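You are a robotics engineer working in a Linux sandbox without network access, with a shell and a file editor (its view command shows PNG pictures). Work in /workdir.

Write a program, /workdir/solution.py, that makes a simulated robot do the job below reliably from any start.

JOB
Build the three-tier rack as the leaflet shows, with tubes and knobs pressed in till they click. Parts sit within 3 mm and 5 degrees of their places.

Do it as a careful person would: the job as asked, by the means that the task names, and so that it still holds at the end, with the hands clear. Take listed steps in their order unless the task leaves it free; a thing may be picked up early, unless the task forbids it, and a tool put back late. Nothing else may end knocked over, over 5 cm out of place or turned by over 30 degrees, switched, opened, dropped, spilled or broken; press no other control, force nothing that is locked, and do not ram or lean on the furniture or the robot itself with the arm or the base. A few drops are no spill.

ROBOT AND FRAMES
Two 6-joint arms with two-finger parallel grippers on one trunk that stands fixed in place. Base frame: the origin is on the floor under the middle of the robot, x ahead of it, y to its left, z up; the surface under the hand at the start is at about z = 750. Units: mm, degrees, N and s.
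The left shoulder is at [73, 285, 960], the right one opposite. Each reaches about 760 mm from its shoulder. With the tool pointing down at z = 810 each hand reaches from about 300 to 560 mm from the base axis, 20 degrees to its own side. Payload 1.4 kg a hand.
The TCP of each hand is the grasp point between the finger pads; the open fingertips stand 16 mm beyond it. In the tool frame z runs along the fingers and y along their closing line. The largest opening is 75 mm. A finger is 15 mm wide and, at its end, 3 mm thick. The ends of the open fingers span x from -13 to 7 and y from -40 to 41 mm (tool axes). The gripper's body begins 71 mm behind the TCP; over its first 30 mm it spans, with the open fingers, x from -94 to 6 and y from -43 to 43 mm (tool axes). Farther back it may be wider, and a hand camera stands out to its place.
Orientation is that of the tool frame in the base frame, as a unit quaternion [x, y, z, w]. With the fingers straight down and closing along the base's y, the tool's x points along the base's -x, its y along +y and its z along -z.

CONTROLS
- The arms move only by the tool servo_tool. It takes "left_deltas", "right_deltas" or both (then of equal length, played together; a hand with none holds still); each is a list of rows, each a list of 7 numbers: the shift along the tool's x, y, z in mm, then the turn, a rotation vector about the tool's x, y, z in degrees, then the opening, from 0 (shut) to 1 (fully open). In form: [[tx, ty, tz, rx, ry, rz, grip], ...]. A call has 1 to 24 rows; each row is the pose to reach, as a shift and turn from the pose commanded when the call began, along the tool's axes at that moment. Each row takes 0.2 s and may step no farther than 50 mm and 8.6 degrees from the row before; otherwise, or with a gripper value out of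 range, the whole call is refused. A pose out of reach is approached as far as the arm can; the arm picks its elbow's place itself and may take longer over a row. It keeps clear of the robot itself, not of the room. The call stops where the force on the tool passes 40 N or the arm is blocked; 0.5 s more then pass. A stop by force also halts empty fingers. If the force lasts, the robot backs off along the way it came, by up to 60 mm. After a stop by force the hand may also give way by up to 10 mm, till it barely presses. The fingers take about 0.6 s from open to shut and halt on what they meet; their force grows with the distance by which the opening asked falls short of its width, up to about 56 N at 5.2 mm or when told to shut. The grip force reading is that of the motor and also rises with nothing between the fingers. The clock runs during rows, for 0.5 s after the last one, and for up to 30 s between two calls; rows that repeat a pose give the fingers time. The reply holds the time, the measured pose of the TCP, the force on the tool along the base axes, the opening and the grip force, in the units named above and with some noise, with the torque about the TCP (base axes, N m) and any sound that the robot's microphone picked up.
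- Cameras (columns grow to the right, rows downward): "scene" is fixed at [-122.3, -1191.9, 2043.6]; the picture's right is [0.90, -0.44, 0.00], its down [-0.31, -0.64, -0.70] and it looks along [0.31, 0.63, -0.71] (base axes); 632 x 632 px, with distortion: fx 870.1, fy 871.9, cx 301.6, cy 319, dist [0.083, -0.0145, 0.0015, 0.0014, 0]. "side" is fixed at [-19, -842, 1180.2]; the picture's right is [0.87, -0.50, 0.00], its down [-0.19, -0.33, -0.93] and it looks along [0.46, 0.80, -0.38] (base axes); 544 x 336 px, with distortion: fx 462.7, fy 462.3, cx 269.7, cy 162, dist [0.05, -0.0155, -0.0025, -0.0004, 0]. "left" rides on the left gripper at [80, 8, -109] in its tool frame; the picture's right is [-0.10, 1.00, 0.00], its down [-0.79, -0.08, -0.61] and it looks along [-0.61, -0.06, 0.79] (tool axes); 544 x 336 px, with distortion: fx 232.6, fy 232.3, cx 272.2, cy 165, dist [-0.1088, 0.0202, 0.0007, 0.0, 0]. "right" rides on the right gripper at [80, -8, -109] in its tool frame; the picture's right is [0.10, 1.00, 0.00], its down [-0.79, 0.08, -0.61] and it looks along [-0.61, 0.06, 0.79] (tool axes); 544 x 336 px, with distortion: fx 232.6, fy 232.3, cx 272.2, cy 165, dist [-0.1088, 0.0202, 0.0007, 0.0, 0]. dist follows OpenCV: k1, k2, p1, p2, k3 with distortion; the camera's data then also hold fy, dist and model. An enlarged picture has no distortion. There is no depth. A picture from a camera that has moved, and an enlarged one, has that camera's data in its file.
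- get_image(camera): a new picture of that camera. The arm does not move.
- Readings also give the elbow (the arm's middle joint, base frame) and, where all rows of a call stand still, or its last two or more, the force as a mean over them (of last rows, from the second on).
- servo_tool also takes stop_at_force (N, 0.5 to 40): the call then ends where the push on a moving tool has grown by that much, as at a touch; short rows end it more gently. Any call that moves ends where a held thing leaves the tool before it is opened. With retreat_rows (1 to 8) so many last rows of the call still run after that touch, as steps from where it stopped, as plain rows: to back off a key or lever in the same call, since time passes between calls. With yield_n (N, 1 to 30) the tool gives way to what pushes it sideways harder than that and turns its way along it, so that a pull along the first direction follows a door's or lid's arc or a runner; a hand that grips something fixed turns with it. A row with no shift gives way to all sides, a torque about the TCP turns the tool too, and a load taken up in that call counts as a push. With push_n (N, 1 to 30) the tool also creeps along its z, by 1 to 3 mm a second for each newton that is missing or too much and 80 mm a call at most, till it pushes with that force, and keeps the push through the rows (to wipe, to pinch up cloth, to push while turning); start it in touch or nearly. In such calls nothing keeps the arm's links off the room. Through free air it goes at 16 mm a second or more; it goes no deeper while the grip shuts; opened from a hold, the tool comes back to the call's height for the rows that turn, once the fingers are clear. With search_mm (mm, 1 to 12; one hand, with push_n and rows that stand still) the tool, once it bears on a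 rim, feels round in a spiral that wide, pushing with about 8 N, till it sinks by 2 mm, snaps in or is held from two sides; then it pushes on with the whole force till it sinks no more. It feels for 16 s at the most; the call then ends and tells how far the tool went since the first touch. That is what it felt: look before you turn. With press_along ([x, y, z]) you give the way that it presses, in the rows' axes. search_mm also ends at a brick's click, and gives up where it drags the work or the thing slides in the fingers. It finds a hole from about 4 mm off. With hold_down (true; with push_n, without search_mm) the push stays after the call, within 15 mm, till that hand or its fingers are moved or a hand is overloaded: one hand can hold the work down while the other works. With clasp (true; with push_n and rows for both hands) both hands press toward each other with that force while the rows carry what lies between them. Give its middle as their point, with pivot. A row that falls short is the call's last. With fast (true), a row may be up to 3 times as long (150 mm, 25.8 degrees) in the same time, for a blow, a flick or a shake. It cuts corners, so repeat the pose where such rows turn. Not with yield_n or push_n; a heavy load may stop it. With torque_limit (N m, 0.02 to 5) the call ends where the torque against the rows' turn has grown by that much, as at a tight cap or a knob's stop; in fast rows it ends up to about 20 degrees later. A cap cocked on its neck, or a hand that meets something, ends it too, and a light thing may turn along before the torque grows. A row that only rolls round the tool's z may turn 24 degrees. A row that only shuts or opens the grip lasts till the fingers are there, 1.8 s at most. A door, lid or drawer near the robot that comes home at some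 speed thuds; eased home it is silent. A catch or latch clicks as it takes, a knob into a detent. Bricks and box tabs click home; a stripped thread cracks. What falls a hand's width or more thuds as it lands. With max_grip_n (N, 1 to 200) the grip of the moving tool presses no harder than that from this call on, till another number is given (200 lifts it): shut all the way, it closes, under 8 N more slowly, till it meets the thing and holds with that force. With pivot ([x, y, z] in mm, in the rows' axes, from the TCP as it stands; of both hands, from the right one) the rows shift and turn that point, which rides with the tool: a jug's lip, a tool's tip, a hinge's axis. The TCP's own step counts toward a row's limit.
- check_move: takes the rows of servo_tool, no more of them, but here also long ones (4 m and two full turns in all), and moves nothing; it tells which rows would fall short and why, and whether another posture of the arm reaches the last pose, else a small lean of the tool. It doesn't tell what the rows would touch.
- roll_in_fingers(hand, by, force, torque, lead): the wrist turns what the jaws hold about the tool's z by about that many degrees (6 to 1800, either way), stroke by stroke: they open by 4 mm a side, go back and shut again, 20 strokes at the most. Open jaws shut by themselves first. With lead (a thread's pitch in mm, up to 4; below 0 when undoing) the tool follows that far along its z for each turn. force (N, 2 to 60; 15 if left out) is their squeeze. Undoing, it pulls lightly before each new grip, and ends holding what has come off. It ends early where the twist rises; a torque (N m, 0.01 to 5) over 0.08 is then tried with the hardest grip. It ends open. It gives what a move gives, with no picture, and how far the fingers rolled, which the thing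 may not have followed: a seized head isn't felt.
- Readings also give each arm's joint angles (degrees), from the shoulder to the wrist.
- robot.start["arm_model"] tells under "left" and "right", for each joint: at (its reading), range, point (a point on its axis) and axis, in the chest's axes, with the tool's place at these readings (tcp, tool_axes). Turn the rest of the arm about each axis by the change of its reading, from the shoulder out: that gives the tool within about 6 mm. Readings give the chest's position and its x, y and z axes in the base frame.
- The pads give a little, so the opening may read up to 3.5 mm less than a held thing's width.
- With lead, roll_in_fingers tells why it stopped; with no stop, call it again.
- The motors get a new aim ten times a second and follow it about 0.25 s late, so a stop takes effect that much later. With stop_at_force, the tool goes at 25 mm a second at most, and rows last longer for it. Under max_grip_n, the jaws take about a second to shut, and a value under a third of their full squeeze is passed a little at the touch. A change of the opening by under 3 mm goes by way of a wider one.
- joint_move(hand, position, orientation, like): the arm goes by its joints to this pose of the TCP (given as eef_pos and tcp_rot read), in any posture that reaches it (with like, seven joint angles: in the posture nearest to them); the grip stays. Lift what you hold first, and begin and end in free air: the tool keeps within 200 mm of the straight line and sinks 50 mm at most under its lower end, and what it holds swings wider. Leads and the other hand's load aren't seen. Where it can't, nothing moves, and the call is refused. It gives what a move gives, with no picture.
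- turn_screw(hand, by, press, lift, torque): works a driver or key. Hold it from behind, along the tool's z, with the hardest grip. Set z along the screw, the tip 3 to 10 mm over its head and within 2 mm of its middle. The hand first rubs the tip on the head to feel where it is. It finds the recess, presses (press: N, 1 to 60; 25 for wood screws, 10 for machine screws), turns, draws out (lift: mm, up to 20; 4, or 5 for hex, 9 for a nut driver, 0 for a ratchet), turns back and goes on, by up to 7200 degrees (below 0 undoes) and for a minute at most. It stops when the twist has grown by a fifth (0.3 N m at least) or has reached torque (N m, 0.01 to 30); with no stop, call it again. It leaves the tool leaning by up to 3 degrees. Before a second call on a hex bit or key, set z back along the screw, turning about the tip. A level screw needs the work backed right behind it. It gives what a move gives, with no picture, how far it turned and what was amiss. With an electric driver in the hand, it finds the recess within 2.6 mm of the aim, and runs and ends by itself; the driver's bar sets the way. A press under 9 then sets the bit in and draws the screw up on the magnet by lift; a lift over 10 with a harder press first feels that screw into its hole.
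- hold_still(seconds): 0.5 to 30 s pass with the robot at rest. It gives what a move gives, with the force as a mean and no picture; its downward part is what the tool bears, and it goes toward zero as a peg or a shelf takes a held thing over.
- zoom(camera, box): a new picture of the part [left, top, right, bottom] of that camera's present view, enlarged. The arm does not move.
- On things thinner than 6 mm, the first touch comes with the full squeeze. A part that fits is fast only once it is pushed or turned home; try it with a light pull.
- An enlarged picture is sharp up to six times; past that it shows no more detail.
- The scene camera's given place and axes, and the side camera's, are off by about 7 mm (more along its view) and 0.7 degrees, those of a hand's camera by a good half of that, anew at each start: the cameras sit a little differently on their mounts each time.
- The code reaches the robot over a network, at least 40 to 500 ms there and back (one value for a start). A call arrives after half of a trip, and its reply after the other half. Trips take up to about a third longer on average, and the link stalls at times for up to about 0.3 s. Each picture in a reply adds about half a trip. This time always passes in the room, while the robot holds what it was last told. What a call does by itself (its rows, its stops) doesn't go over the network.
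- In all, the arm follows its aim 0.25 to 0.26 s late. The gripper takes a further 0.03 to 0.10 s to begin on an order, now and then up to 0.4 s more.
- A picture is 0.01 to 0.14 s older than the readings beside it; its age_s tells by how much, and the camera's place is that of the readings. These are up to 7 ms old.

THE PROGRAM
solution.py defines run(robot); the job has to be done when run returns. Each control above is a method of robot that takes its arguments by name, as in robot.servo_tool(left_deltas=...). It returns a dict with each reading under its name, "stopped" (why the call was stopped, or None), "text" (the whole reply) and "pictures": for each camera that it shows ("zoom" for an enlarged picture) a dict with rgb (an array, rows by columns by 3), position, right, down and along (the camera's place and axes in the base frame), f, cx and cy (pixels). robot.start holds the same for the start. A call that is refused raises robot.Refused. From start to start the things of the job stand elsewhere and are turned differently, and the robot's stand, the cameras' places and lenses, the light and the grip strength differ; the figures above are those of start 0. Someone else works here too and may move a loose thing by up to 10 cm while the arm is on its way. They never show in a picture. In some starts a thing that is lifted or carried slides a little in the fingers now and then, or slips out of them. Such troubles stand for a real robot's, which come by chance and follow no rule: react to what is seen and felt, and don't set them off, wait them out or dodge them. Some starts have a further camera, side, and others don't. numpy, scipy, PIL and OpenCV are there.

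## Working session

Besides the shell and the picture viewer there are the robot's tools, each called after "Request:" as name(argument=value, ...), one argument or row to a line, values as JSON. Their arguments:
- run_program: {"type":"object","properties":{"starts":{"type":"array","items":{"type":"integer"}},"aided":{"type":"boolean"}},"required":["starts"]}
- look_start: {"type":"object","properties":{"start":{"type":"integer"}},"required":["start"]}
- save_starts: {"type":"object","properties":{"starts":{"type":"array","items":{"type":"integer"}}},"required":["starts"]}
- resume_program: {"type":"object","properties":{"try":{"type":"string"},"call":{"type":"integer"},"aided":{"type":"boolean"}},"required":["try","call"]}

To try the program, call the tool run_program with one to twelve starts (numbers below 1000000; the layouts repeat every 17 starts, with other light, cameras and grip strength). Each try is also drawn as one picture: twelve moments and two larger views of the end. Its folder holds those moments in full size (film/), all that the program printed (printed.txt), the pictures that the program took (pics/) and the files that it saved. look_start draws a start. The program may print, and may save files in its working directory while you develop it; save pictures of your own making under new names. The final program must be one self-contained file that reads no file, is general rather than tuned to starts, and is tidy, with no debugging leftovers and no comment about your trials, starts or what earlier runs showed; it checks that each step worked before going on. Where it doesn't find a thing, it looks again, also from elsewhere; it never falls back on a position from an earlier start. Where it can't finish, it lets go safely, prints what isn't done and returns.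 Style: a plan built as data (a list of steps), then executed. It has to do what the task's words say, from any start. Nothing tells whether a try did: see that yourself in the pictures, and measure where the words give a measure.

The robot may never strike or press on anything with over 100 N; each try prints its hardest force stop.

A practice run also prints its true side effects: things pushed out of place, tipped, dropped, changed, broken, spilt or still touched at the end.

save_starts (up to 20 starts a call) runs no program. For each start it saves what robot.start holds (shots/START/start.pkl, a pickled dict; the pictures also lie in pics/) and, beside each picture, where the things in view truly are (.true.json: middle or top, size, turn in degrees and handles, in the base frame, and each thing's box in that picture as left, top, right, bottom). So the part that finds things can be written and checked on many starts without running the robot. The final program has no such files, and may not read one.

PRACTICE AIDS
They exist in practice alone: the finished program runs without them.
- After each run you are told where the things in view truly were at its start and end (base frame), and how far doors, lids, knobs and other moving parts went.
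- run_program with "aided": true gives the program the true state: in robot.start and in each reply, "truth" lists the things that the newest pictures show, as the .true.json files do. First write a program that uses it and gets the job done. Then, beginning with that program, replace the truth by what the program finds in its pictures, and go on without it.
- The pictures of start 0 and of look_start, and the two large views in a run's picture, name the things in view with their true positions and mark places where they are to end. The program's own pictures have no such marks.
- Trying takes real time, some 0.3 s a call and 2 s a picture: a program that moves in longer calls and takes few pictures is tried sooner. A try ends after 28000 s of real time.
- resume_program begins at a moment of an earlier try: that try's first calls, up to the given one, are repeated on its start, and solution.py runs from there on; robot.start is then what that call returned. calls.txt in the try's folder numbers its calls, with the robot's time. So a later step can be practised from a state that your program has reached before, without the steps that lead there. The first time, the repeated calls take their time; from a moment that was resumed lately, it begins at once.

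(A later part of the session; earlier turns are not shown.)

```bash
cd /workdir; cat src/a_head.py src/b_frames.py src/e_arm.py
```

```text
"""Build the three-tier rack of the leaflet with two soft arms.

The hand cameras find the parts by fitting their known outlines to the pictures.
One hand carries a part while both cameras watch it being lined up with its seat.
Lengths are in mm, angles in degrees, forces in N; a pose is a 4 x 4 matrix.
"""
import contextlib
import itertools
import math
from collections import namedtuple

import cv2
import numpy as np
from scipy.linalg import block_diag
from scipy.optimize import least_squares
from scipy.sparse.csgraph import dijkstra
from scipy.spatial import ConvexHull, KDTree
from scipy.spatial.transform import Rotation

TABLE = 750.0
RAD = math.pi / 180
UP = np.array([0.0, 0.0, 1.0])


class Trouble(Exception):
    """Something did not work out; the step that met it looks again and starts over."""


# ---------------------------------------------------------------- poses

def move(x=0.0, y=0.0, z=0.0):
    return np.array([[1, 0, 0, x], [0, 1, 0, y], [0, 0, 1, z], [0, 0, 0, 1.0]])


def rx(angle):
    c, s = math.cos(angle * RAD), math.sin(angle * RAD)
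    return np.array([[1, 0, 0, 0], [0, c, -s, 0], [0, s, c, 0], [0, 0, 0, 1]])


def ry(angle):
    c, s = math.cos(angle * RAD), math.sin(angle * RAD)
    return np.array([[c, 0, s, 0], [0, 1, 0, 0], [-s, 0, c, 0], [0, 0, 0, 1]])


def rz(angle):
    c, s = math.cos(angle * RAD), math.sin(angle * RAD)
    return np.array([[c, -s, 0, 0], [s, c, 0, 0], [0, 0, 1, 0], [0, 0, 0, 1]])


def make_pose(axes, origin):
    pose = np.eye(4)
    pose[:3, :3], pose[:3, 3] = axes, origin
    return pose


def inv(pose):
    return make_pose(pose[:3, :3].T, -pose[:3, :3].T @ pose[:3, 3])


def apply(pose, points):
    return np.asarray(points, float) @ pose[:3, :3].T + pose[:3, 3]


def nudge(pose, change):
    """Shift a pose by change[:3] and turn it about its own origin by the rotation vector change[3:]."""
    turn = cv2.Rodrigues(np.asarray(change[3:], float) * RAD)[0]
    return make_pose(turn @ pose[:3, :3], pose[:3, 3] + change[:3])


def offset(pose, base):
    """The change that nudges base into pose."""
    turn = Rotation.from_matrix(pose[:3, :3] @ base[:3, :3].T).as_rotvec(degrees=True)
    return np.r_[pose[:3, 3] - base[:3, 3], turn]


def norm(vector):
    return np.linalg.norm(vector, axis=-1)


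def bearing(vector):
    return math.atan2(vector[1], vector[0]) / RAD


def angle_between(a, b):
    return math.acos(np.clip(a @ b / (norm(a) * norm(b)), -1, 1)) / RAD


def excess(value, limit, unit):
    return (np.maximum(value - limit, 0) / unit) ** 2


def spread(*sigmas):
    return np.diag(np.square(np.array(sigmas, float)))


def pointing(heading, lean):
    """Tool axes with the fingers down, leaning towards the heading and closing across it."""
    return rz(heading) @ ry(180 - lean)


# ---------------------------------------------------------------- kinematics

JOINT_LOW = np.array([-148, -88, 30, -88, 2, -118.0])
JOINT_HIGH = np.array([148, 118, 160, 88, 178, 118.0])
UPPER_ARM, FOREARM, FOREARM_BEND = 264.0, math.hypot(60, 245), math.atan2(60, 245)
WRIST_TO_TOOL = move(44, 0, 166.3)


def arm_base(side):
    """side is +1 for the left arm and -1 for the right one."""
    return np.array([60.0, 300.0 * side, 960.0])


def chain(side, q):
    """The frames of the six joints, and last that of the tool."""
    links = (move(*arm_base(side)) @ rz(-side * q[0]), move(x=20) @ ry(q[1]), move(z=UPPER_ARM) @ ry(q[2]),
             move(-60, 0, 245) @ ry(q[3]), move(z=74) @ rx(-side * q[4]), ry(q[5]), rx(90 * side) @ WRIST_TO_TOOL)
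    return list(itertools.accumulate(links, np.matmul))


def forward(side, q):
    return chain(side, q)[-1]


def jacobian(side, q):
    """How the tool shifts (mm) and turns (degrees) for each degree of each joint."""
    f = chain(side, q)
    axes = np.array([-side * f[0][:3, 2], f[1][:3, 1], f[2][:3, 1], f[3][:3, 1], -side * f[4][:3, 0], f[5][:3, 1]])
    levers = f[6][:3, 3] - np.array([joint[:3, 3] for joint in f[:6]])
    return np.vstack([np.cross(axes, levers).T * RAD, axes.T])


def inverse(side, pose):
    """The joint angles for a tool pose, or None where it is too far away."""
    x, y, z = pose[:3, 3] - pose[:3, :3] @ WRIST_TO_TOOL[:3, 3] - arm_base(side)
    heading = math.atan2(y, x)
    local = rz(-heading / RAD) @ pose
    lean = math.atan2(local[0, 2], local[2, 2]) % math.tau
    out, up = math.hypot(x, y) - 20 - 74 * math.sin(lean), z - 74 * math.cos(lean)
    cosine = (out ** 2 + up ** 2 - UPPER_ARM ** 2 - FOREARM ** 2) / (2 * UPPER_ARM * FOREARM)
    if abs(cosine) > 1:
        return None
    bend = math.acos(cosine)
    shoulder = math.atan2(out, up) - math.atan2(FOREARM * math.sin(bend), UPPER_ARM + FOREARM * cosine)
    elbow = bend + FOREARM_BEND
    swing = math.acos(min(1.0, max(-1.0, -side * local[1, 2])))
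    roll = math.atan2(-side * local[1, 0], local[1, 1])
    return np.array([-side * heading, shoulder, elbow, lean - shoulder - elbow, swing, roll]) / RAD


def joint_room(q):
    """Degrees left to the nearest end of a joint's range."""
    return -90.0 if q is None else min((q - JOINT_LOW).min(), (JOINT_HIGH - q).min())


# ---------------------------------------------------------------- moving an arm

FULL_OPENING = 75.0
STIFFNESS = np.array([80, 80, 80, 10, 10, 10.0])          # N m / rad
FRICTION_LAG = np.array([0.27, 0.7, 0.4, 0.5, 0.43, 0.33])  # degrees by which a moving joint trails its command
RUN_UP = np.array([1.0, 1.5, 1.2, 1.4, 1.4, 1.4])
MOST_TRIM = 2.0
JOINT_DOUBT = spread(0.2, 0.1, 0.1, 0.15, 0.15, 0.15)
BIAS_DOUBT = np.array([0.6, 0.5, 0.6, 2.8, 2.8, 2.8])
FOOTING_DOUBT = np.array([2.0, 2.0, 2.0, 0.4, 0.5, 0.01])
SQUARE = np.array([0, 27, 112, 41, 90, 0.0])    # straight ahead, fingers down


def footing_rates(side):
    """The wrist's bias turns the tool but hardly shifts it in the square posture: the whole arm is shifted to make up for it."""
    return -jacobian(side, SQUARE)[:3] * [0, 0, 0, 1, 1, 1]


def camera_pose(picture):
    left, _, right = np.linalg.svd(np.array([picture["right"], picture["down"], picture["along"]]).T)
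    return make_pose(left @ right, picture["position"])


class Arm:
    """One arm. Joint angles and poses are the true ones; bias is what the readings lack."""

    def __init__(self, robot, name):
        self.robot, self.name, self.side = robot, name, 1 if name == "left" else -1
        self.bias, self.calibrated = np.zeros(6), False
        self.footing = np.eye(4)                # how the arm's base is off
        self.correction = np.eye(4)             # that, and what the last look found amiss in this posture
        self.way, self.trim = np.ones(6), np.zeros(6)
        self.hand, self.held, self.grasp, self.heard = Node(np.eye(4), None), None, None, False
        self.grip, self.balance, self.setbacks = FULL_OPENING, None, []
        picture = robot.start["pictures"].get(name) or robot.get_image(camera=name)["pictures"][name]
        self.lens = Lens(picture)
        self.read(robot.start)
        self.nominal_mount = self.mount = inv(self.hand.pose) @ camera_pose(picture)
        self.aim, self.command = self.q, None

    # ---- readings

    def read(self, reply):
        """Take the joint angles from a reply; its pose of the tool makes them finer."""
        angles = np.delete(np.array(reply[self.name + "_joint angles"], float), 2)
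        pose = make_pose(Rotation.from_quat(reply[self.name + "_tcp_rot"]).as_matrix(), reply[self.name + "_eef_pos"])
        rates = jacobian(self.side, angles)
        weighted = rates.T / np.array([0.1, 0.1, 0.1, 0.05, 0.05, 0.05]) ** 2
        error = offset(pose, forward(self.side, angles))
        self.opening = float(reply[self.name + "_opening"])
        self.note(angles + np.linalg.solve(weighted @ rates + np.eye(6) / 0.035 ** 2, weighted @ error))

    def note(self, reading):
        self.reading, self.q = reading, reading + self.bias
        rates, doubt = jacobian(self.side, self.q), JOINT_DOUBT
        if not self.calibrated:
            rates[:3] += footing_rates(self.side)
            doubt = spread(*BIAS_DOUBT + 0.3)
        self.hand.pose = self.pose_at(self.q)
        self.hand.cov = rates @ doubt @ rates.T + spread(1.2, 1.2, 1.2, 0.2, 0.2, 0.2)

    def pose_at(self, q):
        return self.correction @ forward(self.side, q)

    def reach(self, pose):
        return inverse(self.side, inv(self.correction) @ pose)

    def joints(self, pose):
        q = self.reach(pose)
        if q is None or joint_room(q - self.bias) < 0:
            raise Trouble(f"the {self.name} hand cannot reach that far")
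        return q

    def trust_look(self):
        self.correction = self.hand.pose @ inv(forward(self.side, self.q))

    def forget_look(self):
        self.correction, self.trim = self.footing, np.zeros(6)
        self.note(self.reading)

    @contextlib.contextmanager
    def heading_for(self, pose):
        """Note a pose of the tool at which, or on the way to which, something goes wrong."""
        self.forget_look()
        try:
            yield
        except Trouble:
            self.setbacks.append(pose)
            raise

    def setbacks_near(self, pose):
        return sum(norm(change[:3]) < 25 and norm(change[3:]) < 25 for other in self.setbacks for change in [offset(other, pose)])

    def solids(self):
        return [(solid, self.hand.pose @ pose) for solid, pose in gripper_solids(self.opening)]

    def photograph(self, points=None):
        """A picture of the whole view, or enlarged on these points."""
        if points is None:
            picture = self.robot.get_image(camera=self.name)["pictures"][self.name]
        else:
            size = self.lens.size
            pixels = np.clip(self.lens.pixels(apply(inv(self.hand.pose @ self.mount), points)), 0, size)
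            half = size / 2 * np.clip((np.ptp(pixels, axis=0) / size).max(), 1 / 5.5, 0.9)
            middle = np.clip((pixels.min(0) + pixels.max(0)) / 2, half, size - half)
            frame = [int(round(v)) for v in (*(middle - half), *(middle + half))]
            picture = self.robot.zoom(camera=self.name, box=frame)["pictures"]["zoom"]
        reading = inverse(self.side, camera_pose(picture) @ inv(self.nominal_mount))
        self.note(self.reading if reading is None else reading)
        return picture

    # ---- commands

    def take_command(self):
        """Give the arm an absolute command where it stands, so that the next rows start from a known pose."""
        self.command, self.aim = self.reading, self.q
        pose = forward(self.side, self.command)
        with contextlib.suppress(self.robot.Refused):
            self.read(self.robot.joint_move(hand=self.name, position=pose[:3, 3].tolist(),
                                            orientation=Rotation.from_matrix(pose[:3, :3]).as_quat().tolist(),
                                            like=np.insert(self.command, 2, 0).tolist()))

    def give(self, q, force, point):
        """How far the joints give when the tool exerts this force at this point."""
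        wrench = np.r_[force, np.cross(point - self.pose_at(q)[:3, 3], force) * RAD]
        return jacobian(self.side, q).T @ wrench / (1000 * STIFFNESS * RAD ** 2)

    def command_for(self, q):
        command = q - self.bias + FRICTION_LAG * self.way + self.trim
        if self.held:
            middle = apply(self.pose_at(q) @ self.held.pose, self.held.shape.middle)
            command += self.give(q, self.held.kind.weight * UP, middle)
        return command

    def send(self, commands):
        """Play joint commands, one a row, as calls of servo_tool."""
        if self.command is None:
            self.take_command()
        commands = list(commands)
        while commands:
            base, rows, last = inv(forward(self.side, self.command)), [], self.command
            while commands and len(rows) < 24:
                row = offset(base @ forward(self.side, commands[0]), np.eye(4))
                step = row - (rows[-1] if rows else 0)
                if norm(row[3:]) > 120:
                    break
                if norm(step[:3]) > 48 or norm(step[3:]) > 8.2:
                    commands.insert(0, (last + commands[0]) / 2)
                else:
                    rows.append(row)
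                    last = commands.pop(0)
            if not rows:
                commands.insert(0, (last + commands[0]) / 2)
                continue
            grip = min(1.0, self.grip / FULL_OPENING)
            reply = self.robot.servo_tool(**{self.name + "_deltas": [[*row.tolist(), grip] for row in rows]})
            self.command = last
            self.read(reply)
            self.heard |= "snap" in str(reply.get("heard"))
            short = "out of reach" in reply["text"]
            if reply["stopped"] or short and norm((forward(self.side, last) - forward(self.side, self.reading))[:3, 3]) > 12:
                self.command, self.aim, self.trim = None, self.q, np.zeros(6)
                raise Trouble(reply["stopped"] or f"the {self.name} arm cannot follow")
            if short:
                self.take_command()

    def follow(self, path, pace=40.0, hold=0):
        """Go through joint postures at about pace mm a row, easing in and out, and ahead of the joints' friction."""
        path = np.array([self.aim, *path])
        lengths = [max(norm(d[:3]) / pace, norm(d[3:]) / min(7, pace / 2), 1e-6)
                   for a, b in zip(path, path[1:]) for d in [jacobian(self.side, (a + b) / 2) @ (b - a)]]
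        marks = np.r_[0, np.cumsum(lengths)]
        count = math.ceil(marks[-1]) + (2 if marks[-1] > 1.5 else 0)
        speeds = np.minimum(np.minimum(np.arange(1, count + 1) / 2, np.arange(count, 0, -1) / 3), 1)
        commands, turned_at = [], path[0].copy()
        for mark in np.cumsum(speeds) / speeds.sum() * marks[-1]:
            q = np.array([np.interp(mark, marks, column) for column in path.T])
            turned_at = np.where((q - turned_at) * self.way > 0, q, turned_at)
            self.way = np.where((q - turned_at) * self.way < -0.12, -self.way, self.way)
            commands.append(self.command_for(q))
        self.send(commands + commands[-1:] * hold)
        self.aim = path[-1]

    def line(self, start, end):
        change = offset(end, start)
        count = math.ceil(max(norm(change[:3]) / 15, norm(change[3:]) / 4, 1e-6))
        return [self.joints(nudge(start, change * k / count)) for k in range(1, count + 1)]

    def slide(self, *poses, pace=12.0):
        """Go to each pose in a straight line."""
        poses = [self.pose_at(self.aim), *poses]
        self.follow([q for a, b in zip(poses, poses[1:]) for q in self.line(a, b)], pace)

    def miss(self):
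        """From where the tool is to where it was sent."""
        return offset(self.pose_at(self.aim), self.hand.pose)

    def settle(self, tolerance):
        """Work off what friction and sag have left."""
        for _ in range(3):
            if norm(self.miss()[:3]) < tolerance:
                return
            if norm(self.miss()[:3]) > 10:
                raise Trouble(f"something holds the {self.name} hand back")
            error = self.aim - self.q
            off = np.abs(error) > 0.1
            same = np.sign(error) == self.way
            self.trim = np.clip(self.trim + off * np.where(same, 1, 0.3) * error, -MOST_TRIM, MOST_TRIM)
            self.way = np.where(off, np.sign(error), self.way)
            self.send([self.command_for(self.aim)] * 2)

    def run_up(self, pose, rise=12.0):
        """Come to a pose from above, each joint always from the same side, which makes friction repeat."""
        q = self.joints(pose)
        back = self.joints(move(z=rise) @ pose) - q
        back[[0, 4, 5]] = -1e-3
        start = q + np.sign(back) * np.maximum(np.abs(back), RUN_UP * min(1, rise / 12))
        here = self.pose_at(self.aim)
        self.follow([self.joints(move(z=max(0, pose[2, 3] + rise / 2 - here[2, 3])) @ here), start, start], 14)
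        self.follow([q], 5)
        self.trim = np.clip(self.trim + 0.7 * np.clip(self.aim - self.q, -1.5, 1.5), -MOST_TRIM, MOST_TRIM)

    def sink(self, direction, depth):
        """Go on from a run-up by this shift, with no joint starting or turning back for any other reason."""
        pose = self.pose_at(self.q)
        steps = [self.joints(move(*direction * d) @ pose) - self.q for d in np.linspace(0, depth, math.ceil(depth / 2.5) + 1)[1:]]
        self.aim = self.aim + steps[-1]
        self.send([self.command + step for step in steps])

    def push(self, force, point):
        """Press at a point where the tool stands, winding up each joint by just what it will give."""
        command = self.reading + self.give(self.q, force, point)
        self.send(np.linspace(self.command, command, 5)[[1, 2, 3, 4, 4]])

    def relax(self):
        """Stay where the tool is and take the force off."""
        self.aim = self.q
        self.send([self.reading] if self.command is None else np.linspace(self.command, self.reading, 4)[1:])

    def rise(self, height):
        """Go straight up by this much, or as far as the arm can."""
        start = self.pose_at(self.aim)
        for z in np.arange(height, 0, -5):
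            q = self.reach(move(z=z) @ start)
            if q is not None and joint_room(q - self.bias) > 1:
                return self.slide(move(z=z) @ start)

    # ---- holding

    def set_grip(self, opening):
        self.grip = opening
        if self.command is None:
            self.take_command()
        self.send([self.command] * 2)

    def take(self, part, grasp):
        """Shut the fingers on a part. Says whether they met something of its width."""
        tool, self.grasp = part.world() @ grasp.pose, grasp
        self.set_grip(0)
        if not self.holds():
            self.set_grip(grasp.opening)
            return False
        slip = offset(inv(tool) @ self.hand.pose, np.eye(4)) * [1, 0, 1, 0, 1, 0]
        part.set_held(self.hand, inv(grasp.pose @ nudge(np.eye(4), slip)))
        self.held = part
        self.relax()
        return True

    def holds(self):
        return 0.35 * self.grasp.width < self.opening < self.grasp.width + 2.5

    def check_hold(self):
        if not self.holds():
            raise Trouble(f"the {self.held.kind.name} slipped out of the fingers")

    def hold(self):
        """The grasp as it is now."""
        return self.grasp._replace(pose=inv(self.held.pose))

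    def load(self):
        return self.held and (self.held.shape, self.held.pose)

    def let_go(self):
        self.relax()
        part, self.held = self.held, None
        part.set_loose(part.world())
        self.set_grip(self.grasp.release)
```

```bash
cd /workdir; cat src/f_room.py src/h_plan.py
```

```text
# ---------------------------------------------------------------- keeping clear of things

HAND_SPHERES = np.array([(-44, 0, -125, 50), (-44, 0, -80, 68), (-20, 0, -40, 50), (0, 0, 0, 28), (45, 0, -135, 25),
                         (92, 0, -124, 30)], float)
GUARD_SPHERES = np.array([(100, 0, -129, 27)] + [(x, y * s, z, radius) for s in (1, -1) for x, y, z, radius in (
    (-15, 20, -22, 53), (-60, 42, -72, 58), (-22, 43, -55, 59))], float)
WRIST_MOTOR = (-66, 0, 74)
TUCKED = [(240, 1000, 25), (330, 1060, 32), (330, 1130, 45), (420, 1110, 45)]   # out from the arm's base, height, lean
ROOMY = 18.0
LEVERS = np.array([7, 7, 6, 4.5, 4, 3])     # mm by which a degree of each joint moves the hand


def posture(side, inward, out, height, lean):
    """Joint angles with the tool in the arm's own plane, which is turned inward by so many degrees."""
    heading = -side * inward
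    return inverse(side, move(*(arm_base(side)[:2] + out * rz(heading)[:2, 0]), height) @ pointing(heading, lean))


def arm_spheres(side, q):
    """Spheres (x, y, z, radius) round the links, and round the hand."""
    frames = chain(side, q)
    shoulder, elbow, wrist, roll = (frame[:3, 3] for frame in frames[1:5])
    centres = np.vstack([np.linspace(shoulder, elbow, 4), np.linspace(elbow, wrist, 5)[1:], roll, apply(frames[3], WRIST_MOTOR)])
    return np.c_[centres, [55] * 7 + [60, 58, 50]], np.c_[apply(frames[-1], HAND_SPHERES[:, :3]), HAND_SPHERES[:, 3]]


def sphere_gap(some, others):
    return (norm(some[:, None, :3] - others[None, :, :3]) - some[:, None, 3] - others[None, :, 3]).min()


def solid_gap(solid, points):
    """A lower bound of the distance from each point to the solid."""
    return (points @ solid.planes[:, :3].T + solid.planes[:, 3]).max(1)


def guard_gap(side, reading, opening):
    """The robot refuses to bring some generous spheres round the hand near its own stand."""
    centres = GUARD_SPHERES[:, :3] + np.outer((0, 1, 0, 0, -1, 0, 0), (0, opening / 2, 0))
    beyond = apply(forward(side, reading), centres)[:, ::2] - (140, 848)
    return (norm(np.maximum(beyond, 0)) - GUARD_SPHERES[:, 3]).min() - 3


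def furniture(block_places):
    """What stands round the work, as solids to keep out of, for the block of tubes at any of these places."""
    trolley = box((52, 500), (705, 1400), (TABLE, 1500))
    leaflet = box((120, 500), (105, 545), (TABLE,)) + box((275, 500), (105, 545), (TABLE + 310,))
    laundry = box((-15, 500), (-600, -180), (TABLE, TABLE + 150))
    return [Solid([np.add(corner, (*place, 0)) for corner in corners for place in block_places])
            for corners in (trolley, leaflet, laundry)]


class Room(namedtuple("Room", "cloud floor furniture bystander")):
    """Obstacles: a cloud of points over a floor, the furniture, and the spheres of an arm that stands by."""

    def bounds_gap(self, points):
        """Distance to the floor, to the furniture and to the robot's own stand."""
        x, z = points[:, 0], points[:, 2]
        return min((z - self.floor).min(), np.maximum(x - 115, z - 1010).min(),
                   *(solid_gap(solid, points).min() for solid in self.furniture))

    def clearance(self, arm, q, opening, load=None):
        """The least distance of the hand from anything; load is (shape, pose in the tool frame)."""
        tool = arm.pose_at(q)
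        pieces = gripper_solids(opening)
        links, hand = arm_spheres(arm.side, q)
        gaps = [40.0, guard_gap(arm.side, q - arm.bias, opening), sphere_gap(np.vstack([links[-3:], hand]), links[:3]) + 10,
                self.bounds_gap(apply(tool, np.vstack([apply(pose, solid.skin) for solid, pose in pieces])))]
        gaps += [(solid_gap(solid, links[:, :3]) - links[:, 3]).min() for solid in self.furniture]
        if load:
            pieces.append((load[0].bounds, load[1]))
            gaps.append(self.bounds_gap(apply(tool @ load[1], load[0].bounds.skin)))
        if self.bystander is not None:
            gaps.append(sphere_gap(np.vstack([links, hand]), self.bystander) - 10)
            if load:
                centres = apply(inv(tool @ load[1]), self.bystander[:, :3])
                gaps.append((solid_gap(load[0].bounds, centres) - self.bystander[:, 3]).min() - 10)
        local = apply(inv(tool), self.cloud)
        local = local[(local * local).sum(1) < 270 ** 2]
        for solid, pose in pieces:
            rays = local - apply(pose, solid.middle)
            near = local[(rays * rays).sum(1) < (solid.radius + 30) ** 2]
            if len(near):
                gaps.append(solid_gap(solid, apply(inv(pose), near)).min())
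        tall = self.cloud[self.cloud[:, 2] > links[5:, 2].min() - 100][::3]
        if len(tall):
            gaps.append(sphere_gap(links[5:], np.c_[tall, np.zeros(len(tall))]))
        return min(gaps)

    def route(self, arm, goal, opening, load):
        """A short and clear way to a posture, or None."""
        ends, chance = [arm.aim, goal], np.random.default_rng(0)
        tight = [self.clearance(arm, q, opening, load) for q in ends]

        def clear(q):
            need = min([ROOMY] + [gap - 2 + 0.12 * norm((q - end) * LEVERS) for gap, end in zip(tight, ends)])
            return self.clearance(arm, q, opening, load) >= need

        stops, legs = list(ends), {}
        for batch in waypoints(arm.side, ends, chance):
            stops += [q for q in batch if joint_room(q) > 2 and clear(q)]
            cost = norm((np.array(stops)[:, None] - stops) * LEVERS) + 25
            while len(legs) < 1500:
                for (i, j), passable in legs.items():
                    cost[i, j] = cost[j, i] = cost[i, j] * passable
                onward, way = dijkstra(cost, indices=1, return_predecessors=True)[1], [0]
                while way[-1] not in (1, -9999):
                    way.append(onward[way[-1]])
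                if way[-1] != 1:
                    break
                for i, j in zip(way, way[1:]):
                    if (i, j) not in legs:
                        between = np.linspace(stops[i], stops[j], int(cost[i, j] / 15) + 2)[1:-1]
                        legs[i, j] = all(clear(q) for q in chance.permutation(between))
                if all(legs[leg] for leg in zip(way, way[1:])):
                    return [stops[i] for i in way[1:]]
        return None


def waypoints(side, ends, chance):
    """Batches of postures to go by: first the ends raised or drawn in, then ever more at random."""
    raised = [inverse(side, move(z=rise) @ forward(side, q)) for q in ends for rise in (35, 80, 130)]
    yield raised + [np.r_[q[0], posture(side, 0, *tuck)[1:4], wrist]
                    for q in ends for tuck in TUCKED for wrist in (q[4:], (90, 0))]
    low, high = np.min(ends, 0) - 30, np.max(ends, 0) + 30
    for _ in range(5):
        planes = [posture(side, 0, *chance.uniform((150, 880, 0), (520, 1250, 80))) for _ in range(30)]
        batch = [np.r_[q[0], plane[1:4], q[4:]] for plane in planes if plane is not None for q in [chance.uniform(low, high)]]
        yield batch + [q + chance.normal(size=6) * size / LEVERS for q in ends for size in np.linspace(15, 90, 12)]


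def strain(q):
    """How awkward a posture is; infinite where it can't be taken."""
    room = joint_room(q)
    if room < 5:
        return math.inf
    return ((q[4] - 90) / 40) ** 2 + (q[5] / 75) ** 2 + (max(0, 16 - room) / 9) ** 2 + (max(0, q[0] - 62) / 6) ** 2


# ---------------------------------------------------------------- choosing grasps, places and viewpoints

HOVER = 65.0        # height from which a part is measured, and to which it is lifted
APPROACH = 25.0     # gap at which a part arrives over its seat
SAFE_GAP, BRUSHING_GAP = 1.5, -3.0      # the least room round the hand: as a rule, and where there is no other way
HANDY, AWKWARD, LOST_CAUSE = 6.0, 9.0, 30.0     # costs of a move

Option = namedtuple("Option", "cost part arm grasp goal regrip", defaults=[None])   # regrip: the grasp to change to at the goal


class Goal(namedtuple("Goal", "pose tray")):
    """Where a part is to go: a pose in the frame of a tray, or on the bare table if there is no tray."""

    def world(self):
        return self.tray.world() @ self.pose if self.tray else self.pose

    def over(self, kind, gap, aside=0.0):
        """The pose of a part whose entry points are this far over their place."""
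        return self.world() @ move(-aside, 0, kind.depth + gap)

    def arrival(self, kind):
        return self.over(kind, APPROACH, 1.8 * kind.aside) if self.tray else move(z=HOVER) @ self.pose

    def end(self, kind):
        """Its pose, and the shift from there to where a part arrives."""
        return self.world(), np.rint(self.arrival(kind) - self.world())[:3, 3]


def by_cost(options):
    return min(filter(None, options), key=lambda option: option.cost, default=None)


def cheapest(choices, surcharge):
    """The best of (cost, ...) choices once a surcharge is added, which is only worked out for the promising ones."""
    best = (math.inf,)
    for cost, *rest in sorted(choices, key=lambda choice: choice[0]):
        if cost >= best[0]:
            break
        cost += surcharge(*rest)
        if cost < best[0]:
            best = (cost, *rest)
    return best if best[0] < math.inf else None


def remembered(function):
    """Spare a function of (arm, tool pose, numbers) from working the same case twice."""
    results = {}

    def recall(arm, tool, *numbers):
        key = (arm, np.rint(tool * 50).astype(int).tobytes(), numbers)
        if key not in results:
            results[key] = function(arm, tool, *numbers)
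        return results[key]
    return recall


class Planner:
    """Weighs the ways to move one part by how strained the arm is and how crowded the hand."""

    def __init__(self, part, room, least_gap=SAFE_GAP):
        self.least_gap = least_gap
        self.part, self.room = part, room._replace(floor=TABLE + (-6 if part.fall else 8))
        self.effort, self.crowding = remembered(self.effort), remembered(self.crowding)

    def effort(self, arm, tool, *lift):
        worst = strain(arm.reach(tool)) if tool[2, 2] < -0.6 else math.inf
        for shift in {lift, (0, 0, lift[2])} if worst < math.inf else ():
            worst = max(worst, strain(arm.reach(move(*shift) @ tool)))
        return worst if worst == math.inf else worst + excess(tool[0, 3], 600, 60) + 3 * arm.setbacks_near(tool)

    def crowding(self, arm, tool, opening, *lift):
        gap = math.inf
        for share in (0, 1 / 3, 1):
            q = arm.reach(move(*np.multiply(lift, share)) @ tool)
            gap = min(gap, -math.inf if q is None else self.room.clearance(arm, q, opening))
            if gap < self.least_gap:
                return math.inf
        return excess(14, gap, 5)

    def holds(self, arms):
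        """The pairs (arm, grasp) that have the part, or can take it where it is."""
        part = self.part
        holds = [(arm, arm.hold()) for arm in arms if arm.held is part]
        grasps = lying_grasps(part.attitude()) if part.fall else part.kind.grasps
        return holds or self.able(arms, grasps, [Goal(part.world(), None)])

    def able(self, arms, grasps, goals):
        """The pairs (arm, grasp) that reach one of the goals."""
        ends = [goal.end(self.part.kind) for goal in goals]
        return [(arm, grasp) for arm, grasp in itertools.product(arms, grasps)
                if any(self.effort(arm, pose @ grasp.pose, *lift) < math.inf for pose, lift in ends)]

    def best(self, holds, start, goals, roughly=False):
        """The best option from a start (None if the part is in hand) to one of the goals, or None."""
        ends, choices = [(goal, *goal.end(self.part.kind)) for goal in goals], []
        for arm, grasp in holds:
            cost = grasp.cost + (0 if start is None else self.effort(arm, start @ grasp.pose, 0, 0, HOVER))
            if cost < math.inf:
                choices += [(cost + self.effort(arm, pose @ grasp.pose, *lift), arm, grasp, goal, pose, lift)
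                            for goal, pose, lift in ends]

        def surcharge(arm, grasp, _, pose, lift):
            cost = 0 if start is None else self.crowding(arm, start @ grasp.pose, grasp.opening, 0, 0, HOVER)
            return cost if cost == math.inf else cost + self.crowding(arm, pose @ grasp.pose, grasp.release, *lift)

        best = cheapest(choices, (lambda *_: 0) if roughly else surcharge)
        return best and Option(best[0], self.part, *best[1:4])

    def direct(self, arms, goals):
        """The best way straight to one of the goals, with the part as it stands or as it is held."""
        return self.best(self.holds(arms), self.start(), goals)

    def start(self):
        return None if self.part.parent else self.part.world()

    def detour(self, arms, places, later, goals, fall=None):
        """The best way to stand or lay it at one of these places, counting in how the later planner gets on to the goals."""
        kind, start = self.part.kind, self.start()
        holds = [(arm, grasp) for arm, grasp in self.holds(arms)
                 if start is None or self.crowding(arm, start @ grasp.pose, grasp.opening, 0, 0, HOVER) < math.inf]
        later_holds = later.able(arms, lying_grasps(fall) if fall else kind.grasps, goals)
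        twins = kind.twins()

        def weigh(rest, roughly=False):
            option = self.best(holds, start, [Goal(rest @ twin, None) for twin in twins], roughly)
            onward = option and later.best(later_holds, rest, goals, roughly)
            return option and option._replace(cost=option.cost / 2 + (onward.cost if onward else LOST_CAUSE))

        rests = [move(*place) @ posture for place in places for posture in kind.postures(30, fall)]
        rough = [(option.cost, i) for i, rest in enumerate(rests) if (option := weigh(rest, True))]
        best = None
        for cost, i in sorted(rough)[:60]:
            if best is None or cost < best.cost - 0.5:
                best = by_cost([best, weigh(rests[i])])
        return best

    def regrip(self, arms, places, goals):
        """The best way to stand it between the fingers at one of these places, and to take it there at another lean."""
        kind, options = self.part.kind, []
        for rest in table_goals(kind, places):
            if down := self.direct(arms, [rest]):
                holds = [(down.arm, grasp) for grasp in kind.grasps if grasp.pose[:3, 1] @ down.grasp.pose[:3, 1] > 0]
                if onward := self.best(holds, rest.pose, goals):
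                    options.append(down._replace(cost=down.cost / 2 + onward.cost, regrip=onward.grasp))
        return by_cost(options)


def rack_cloud(site, knobs=True):
    """Points all over the rack as it will stand."""
    trays = [apply(site @ move(z=tier * TIER), tray.shape.cloud) for tier, tray in enumerate(TRAYS)]
    pegs = [apply(site @ move(z=tier * TIER) @ seat, kind.shape.cloud)
            for tier, kind in enumerate([TUBE, TUBE] + [KNOB] * knobs) for seat in kind.seats]
    return np.vstack(trays + pegs)


def seat_goals(kind, tray, taken=()):
    """For each free seat the goals that fill it. Pegs begin far from the right arm; cups near it, where only it reaches."""
    free = [seat for seat in kind.seats if all(norm(seat[:3, 3] - part.pose[:3, 3]) > 10 for part in taken)]
    free.sort(key=lambda seat: norm((tray.world() @ seat)[:2, 3] - arm_base(-1)[:2]), reverse=kind is not CUP)
    return [[Goal(seat @ twin, tray) for twin in kind.twins()] for seat in free]


def table_goals(kind, places):
    return [Goal(move(*place) @ move(z=kind.stand) @ rz(angle), None) for place in places for angle in range(0, 360, 30)]


def goals_as_held(part, places):
    """Poses on the table in which the part is left as the fingers happen to hold it."""
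    pose = pointing(0, 20) @ part.pose
    height = max(28, -apply(pose, part.shape.corners)[:, 2].min())
    return [Goal(move(*place) @ move(z=height) @ rz(angle) @ pose, None) for place in places for angle in range(0, 360, 30)]


def top_tray(site):
    return Node(site @ move(z=2 * TIER), None)


def choose_site(bench, tray):
    """The place for the green tray: on bare table, broadside to the right arm, in reach of both and clear of other parts."""
    sites = [move(*place) @ rz(yaw) for place in grid((250, 441), (-150, 221), 10, TABLE + GREEN.stand)
             for yaw in range(0, 180, 15)]
    sites = np.array([tray.world()] + sites)
    posts, outline = (np.einsum("sij,pj->spi", sites, np.c_[points, np.zeros(len(points)), np.ones(len(points))])
                      for points in (POSTS, list(itertools.product(np.linspace(-90, 90, 9), (-48, 0, 48)))))
    bare = bench.bare_around(outline).min(1)
    cost = excess(28, bare, 8) + 50 * (bare < 14) + excess(235, posts[..., 0].min(1), 10) + 1.0 * (np.arange(len(sites)) > 0)
    rays = sites[:, :2, 3] - arm_base(-1)[:2]
    cost += excess(np.arcsin(np.abs((rays * sites[:, :2, 0]).sum(1)) / norm(rays)) / RAD, 10, 14)
    for arm, unit in zip(bench.arms, (50, 28)):
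        cost += excess(norm(posts[..., :2] - arm_base(arm.side)[:2]).max(1), 460, unit)
    for part in bench.parts:
        if part is not tray:
            rays = apply(part.world(), part.shape.corners[::max(1, len(part.shape.corners) // 30)]) - sites[:, None, :3, 3]
            local = np.einsum("spi,sij->spj", rays, sites[:, :3, :2])
            gap = norm(np.maximum(np.abs(local) - [97, 55], 0)).min(1)
            cost += np.minimum(excess(60, gap, 25), 1.5) if part.kind in (CUP, KNOB) else excess(70, gap, 22)
    empty = Room(np.zeros((0, 3)), TABLE, [], None)
    dividers = [Planner(part, empty) for part in bench.parts if part.kind is DIVIDER]

    def surcharge(site):
        """The top tier is the farthest reach."""
        cup = Planner(Part(CUP, site), empty._replace(cloud=rack_cloud(site)))
        cups = [cup.best(cup.able(bench.arms, CUP.grasps, goals), None, goals) for goals in seat_goals(CUP, top_tray(site))]
        divider = by_cost(planner.direct(bench.arms, *seat_goals(DIVIDER, top_tray(site))) for planner in dividers)
        return max(divider.cost if divider else AWKWARD, *(option.cost if option else 2 * LOST_CAUSE for option in cups)) / 2

    return cheapest([(cost[i], sites[i]) for i in np.argsort(cost)[:200]], surcharge)[1]


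def free_places(bench, part, cloud):
    """Places on the bare table with room for a part, well apart from each other, the roomiest first."""
    places = grid((230, 621), (-450, 600), 15, TABLE)
    size = norm(part.shape.corners[:, :2] - part.shape.middle[:2]).max()
    places = places[bench.bare_around(places) > size + 8]
    gaps = KDTree(cloud[:, :2]).query(places[:, :2])[0] - size
    chosen = []
    for i in np.argsort(-np.minimum(gaps, 70) + np.abs(places[:, :2] - (400, 0)) @ (0.1, 0.05)):
        if gaps[i] > 20 and all(norm(places[i] - place) > 45 for place in chosen):
            chosen.append(places[i])
    return chosen


def viewpoint(bench, watcher, worker, postures, points, screens):
    """A posture from which the watcher sees these points across the worker's own line of sight, or None."""
    target, eye = points.mean(0), (worker.hand.pose @ worker.mount)[:3, 3]
    heading = bearing(target - arm_base(watcher.side))
    room = bench.room()._replace(bystander=np.vstack([spheres for q in postures for spheres in arm_spheres(worker.side, q)]))
    screens = screens + worker.solids()
    choices = []
    for turn, lean, aside, over in itertools.product(range(-80, 81, 20), range(-14, 59, 12), (0, -20, 20, -38, 38), (20, 6)):
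        axes, sight = pointing(heading + turn, lean), (watcher.mount @ rx(over) @ ry(aside))[:3, 2]
        ray = apply(axes, sight)
        across = angle_between(ray * [1, 1, 0], (target - eye) * [1, 1, 0])
        cost = ((across - 90) / 35) ** 2 + abs(aside) / 50 + ((angle_between(ray, -UP) - 52) / 16) ** 2 + (20 - over) / 30
        for distance in (220, 260, 300, 350, 410):
            q = watcher.reach(move(*(target - apply(axes, watcher.mount[:3, 3] + distance * sight))) @ axes)
            if strain(q) < 5:
                choices.append((cost + 0.5 * strain(q) + distance / 80 + norm(q - watcher.aim) / 150, q))

    def surcharge(q):
        if room.clearance(watcher, q, watcher.opening) < 25:
            return math.inf
        tool = watcher.pose_at(q)
        own = [(solid, tool @ pose) for solid, pose in gripper_solids(watcher.opening)[:5]]
        unseen = ~watcher.lens.covers(watcher.lens.pixels(apply(inv(tool @ watcher.mount), points)), 12)
        return 8 * (unseen | hidden(points, (tool @ watcher.mount)[:3, 3], screens + own, -3)).mean()

    best = cheapest(choices, surcharge)
```

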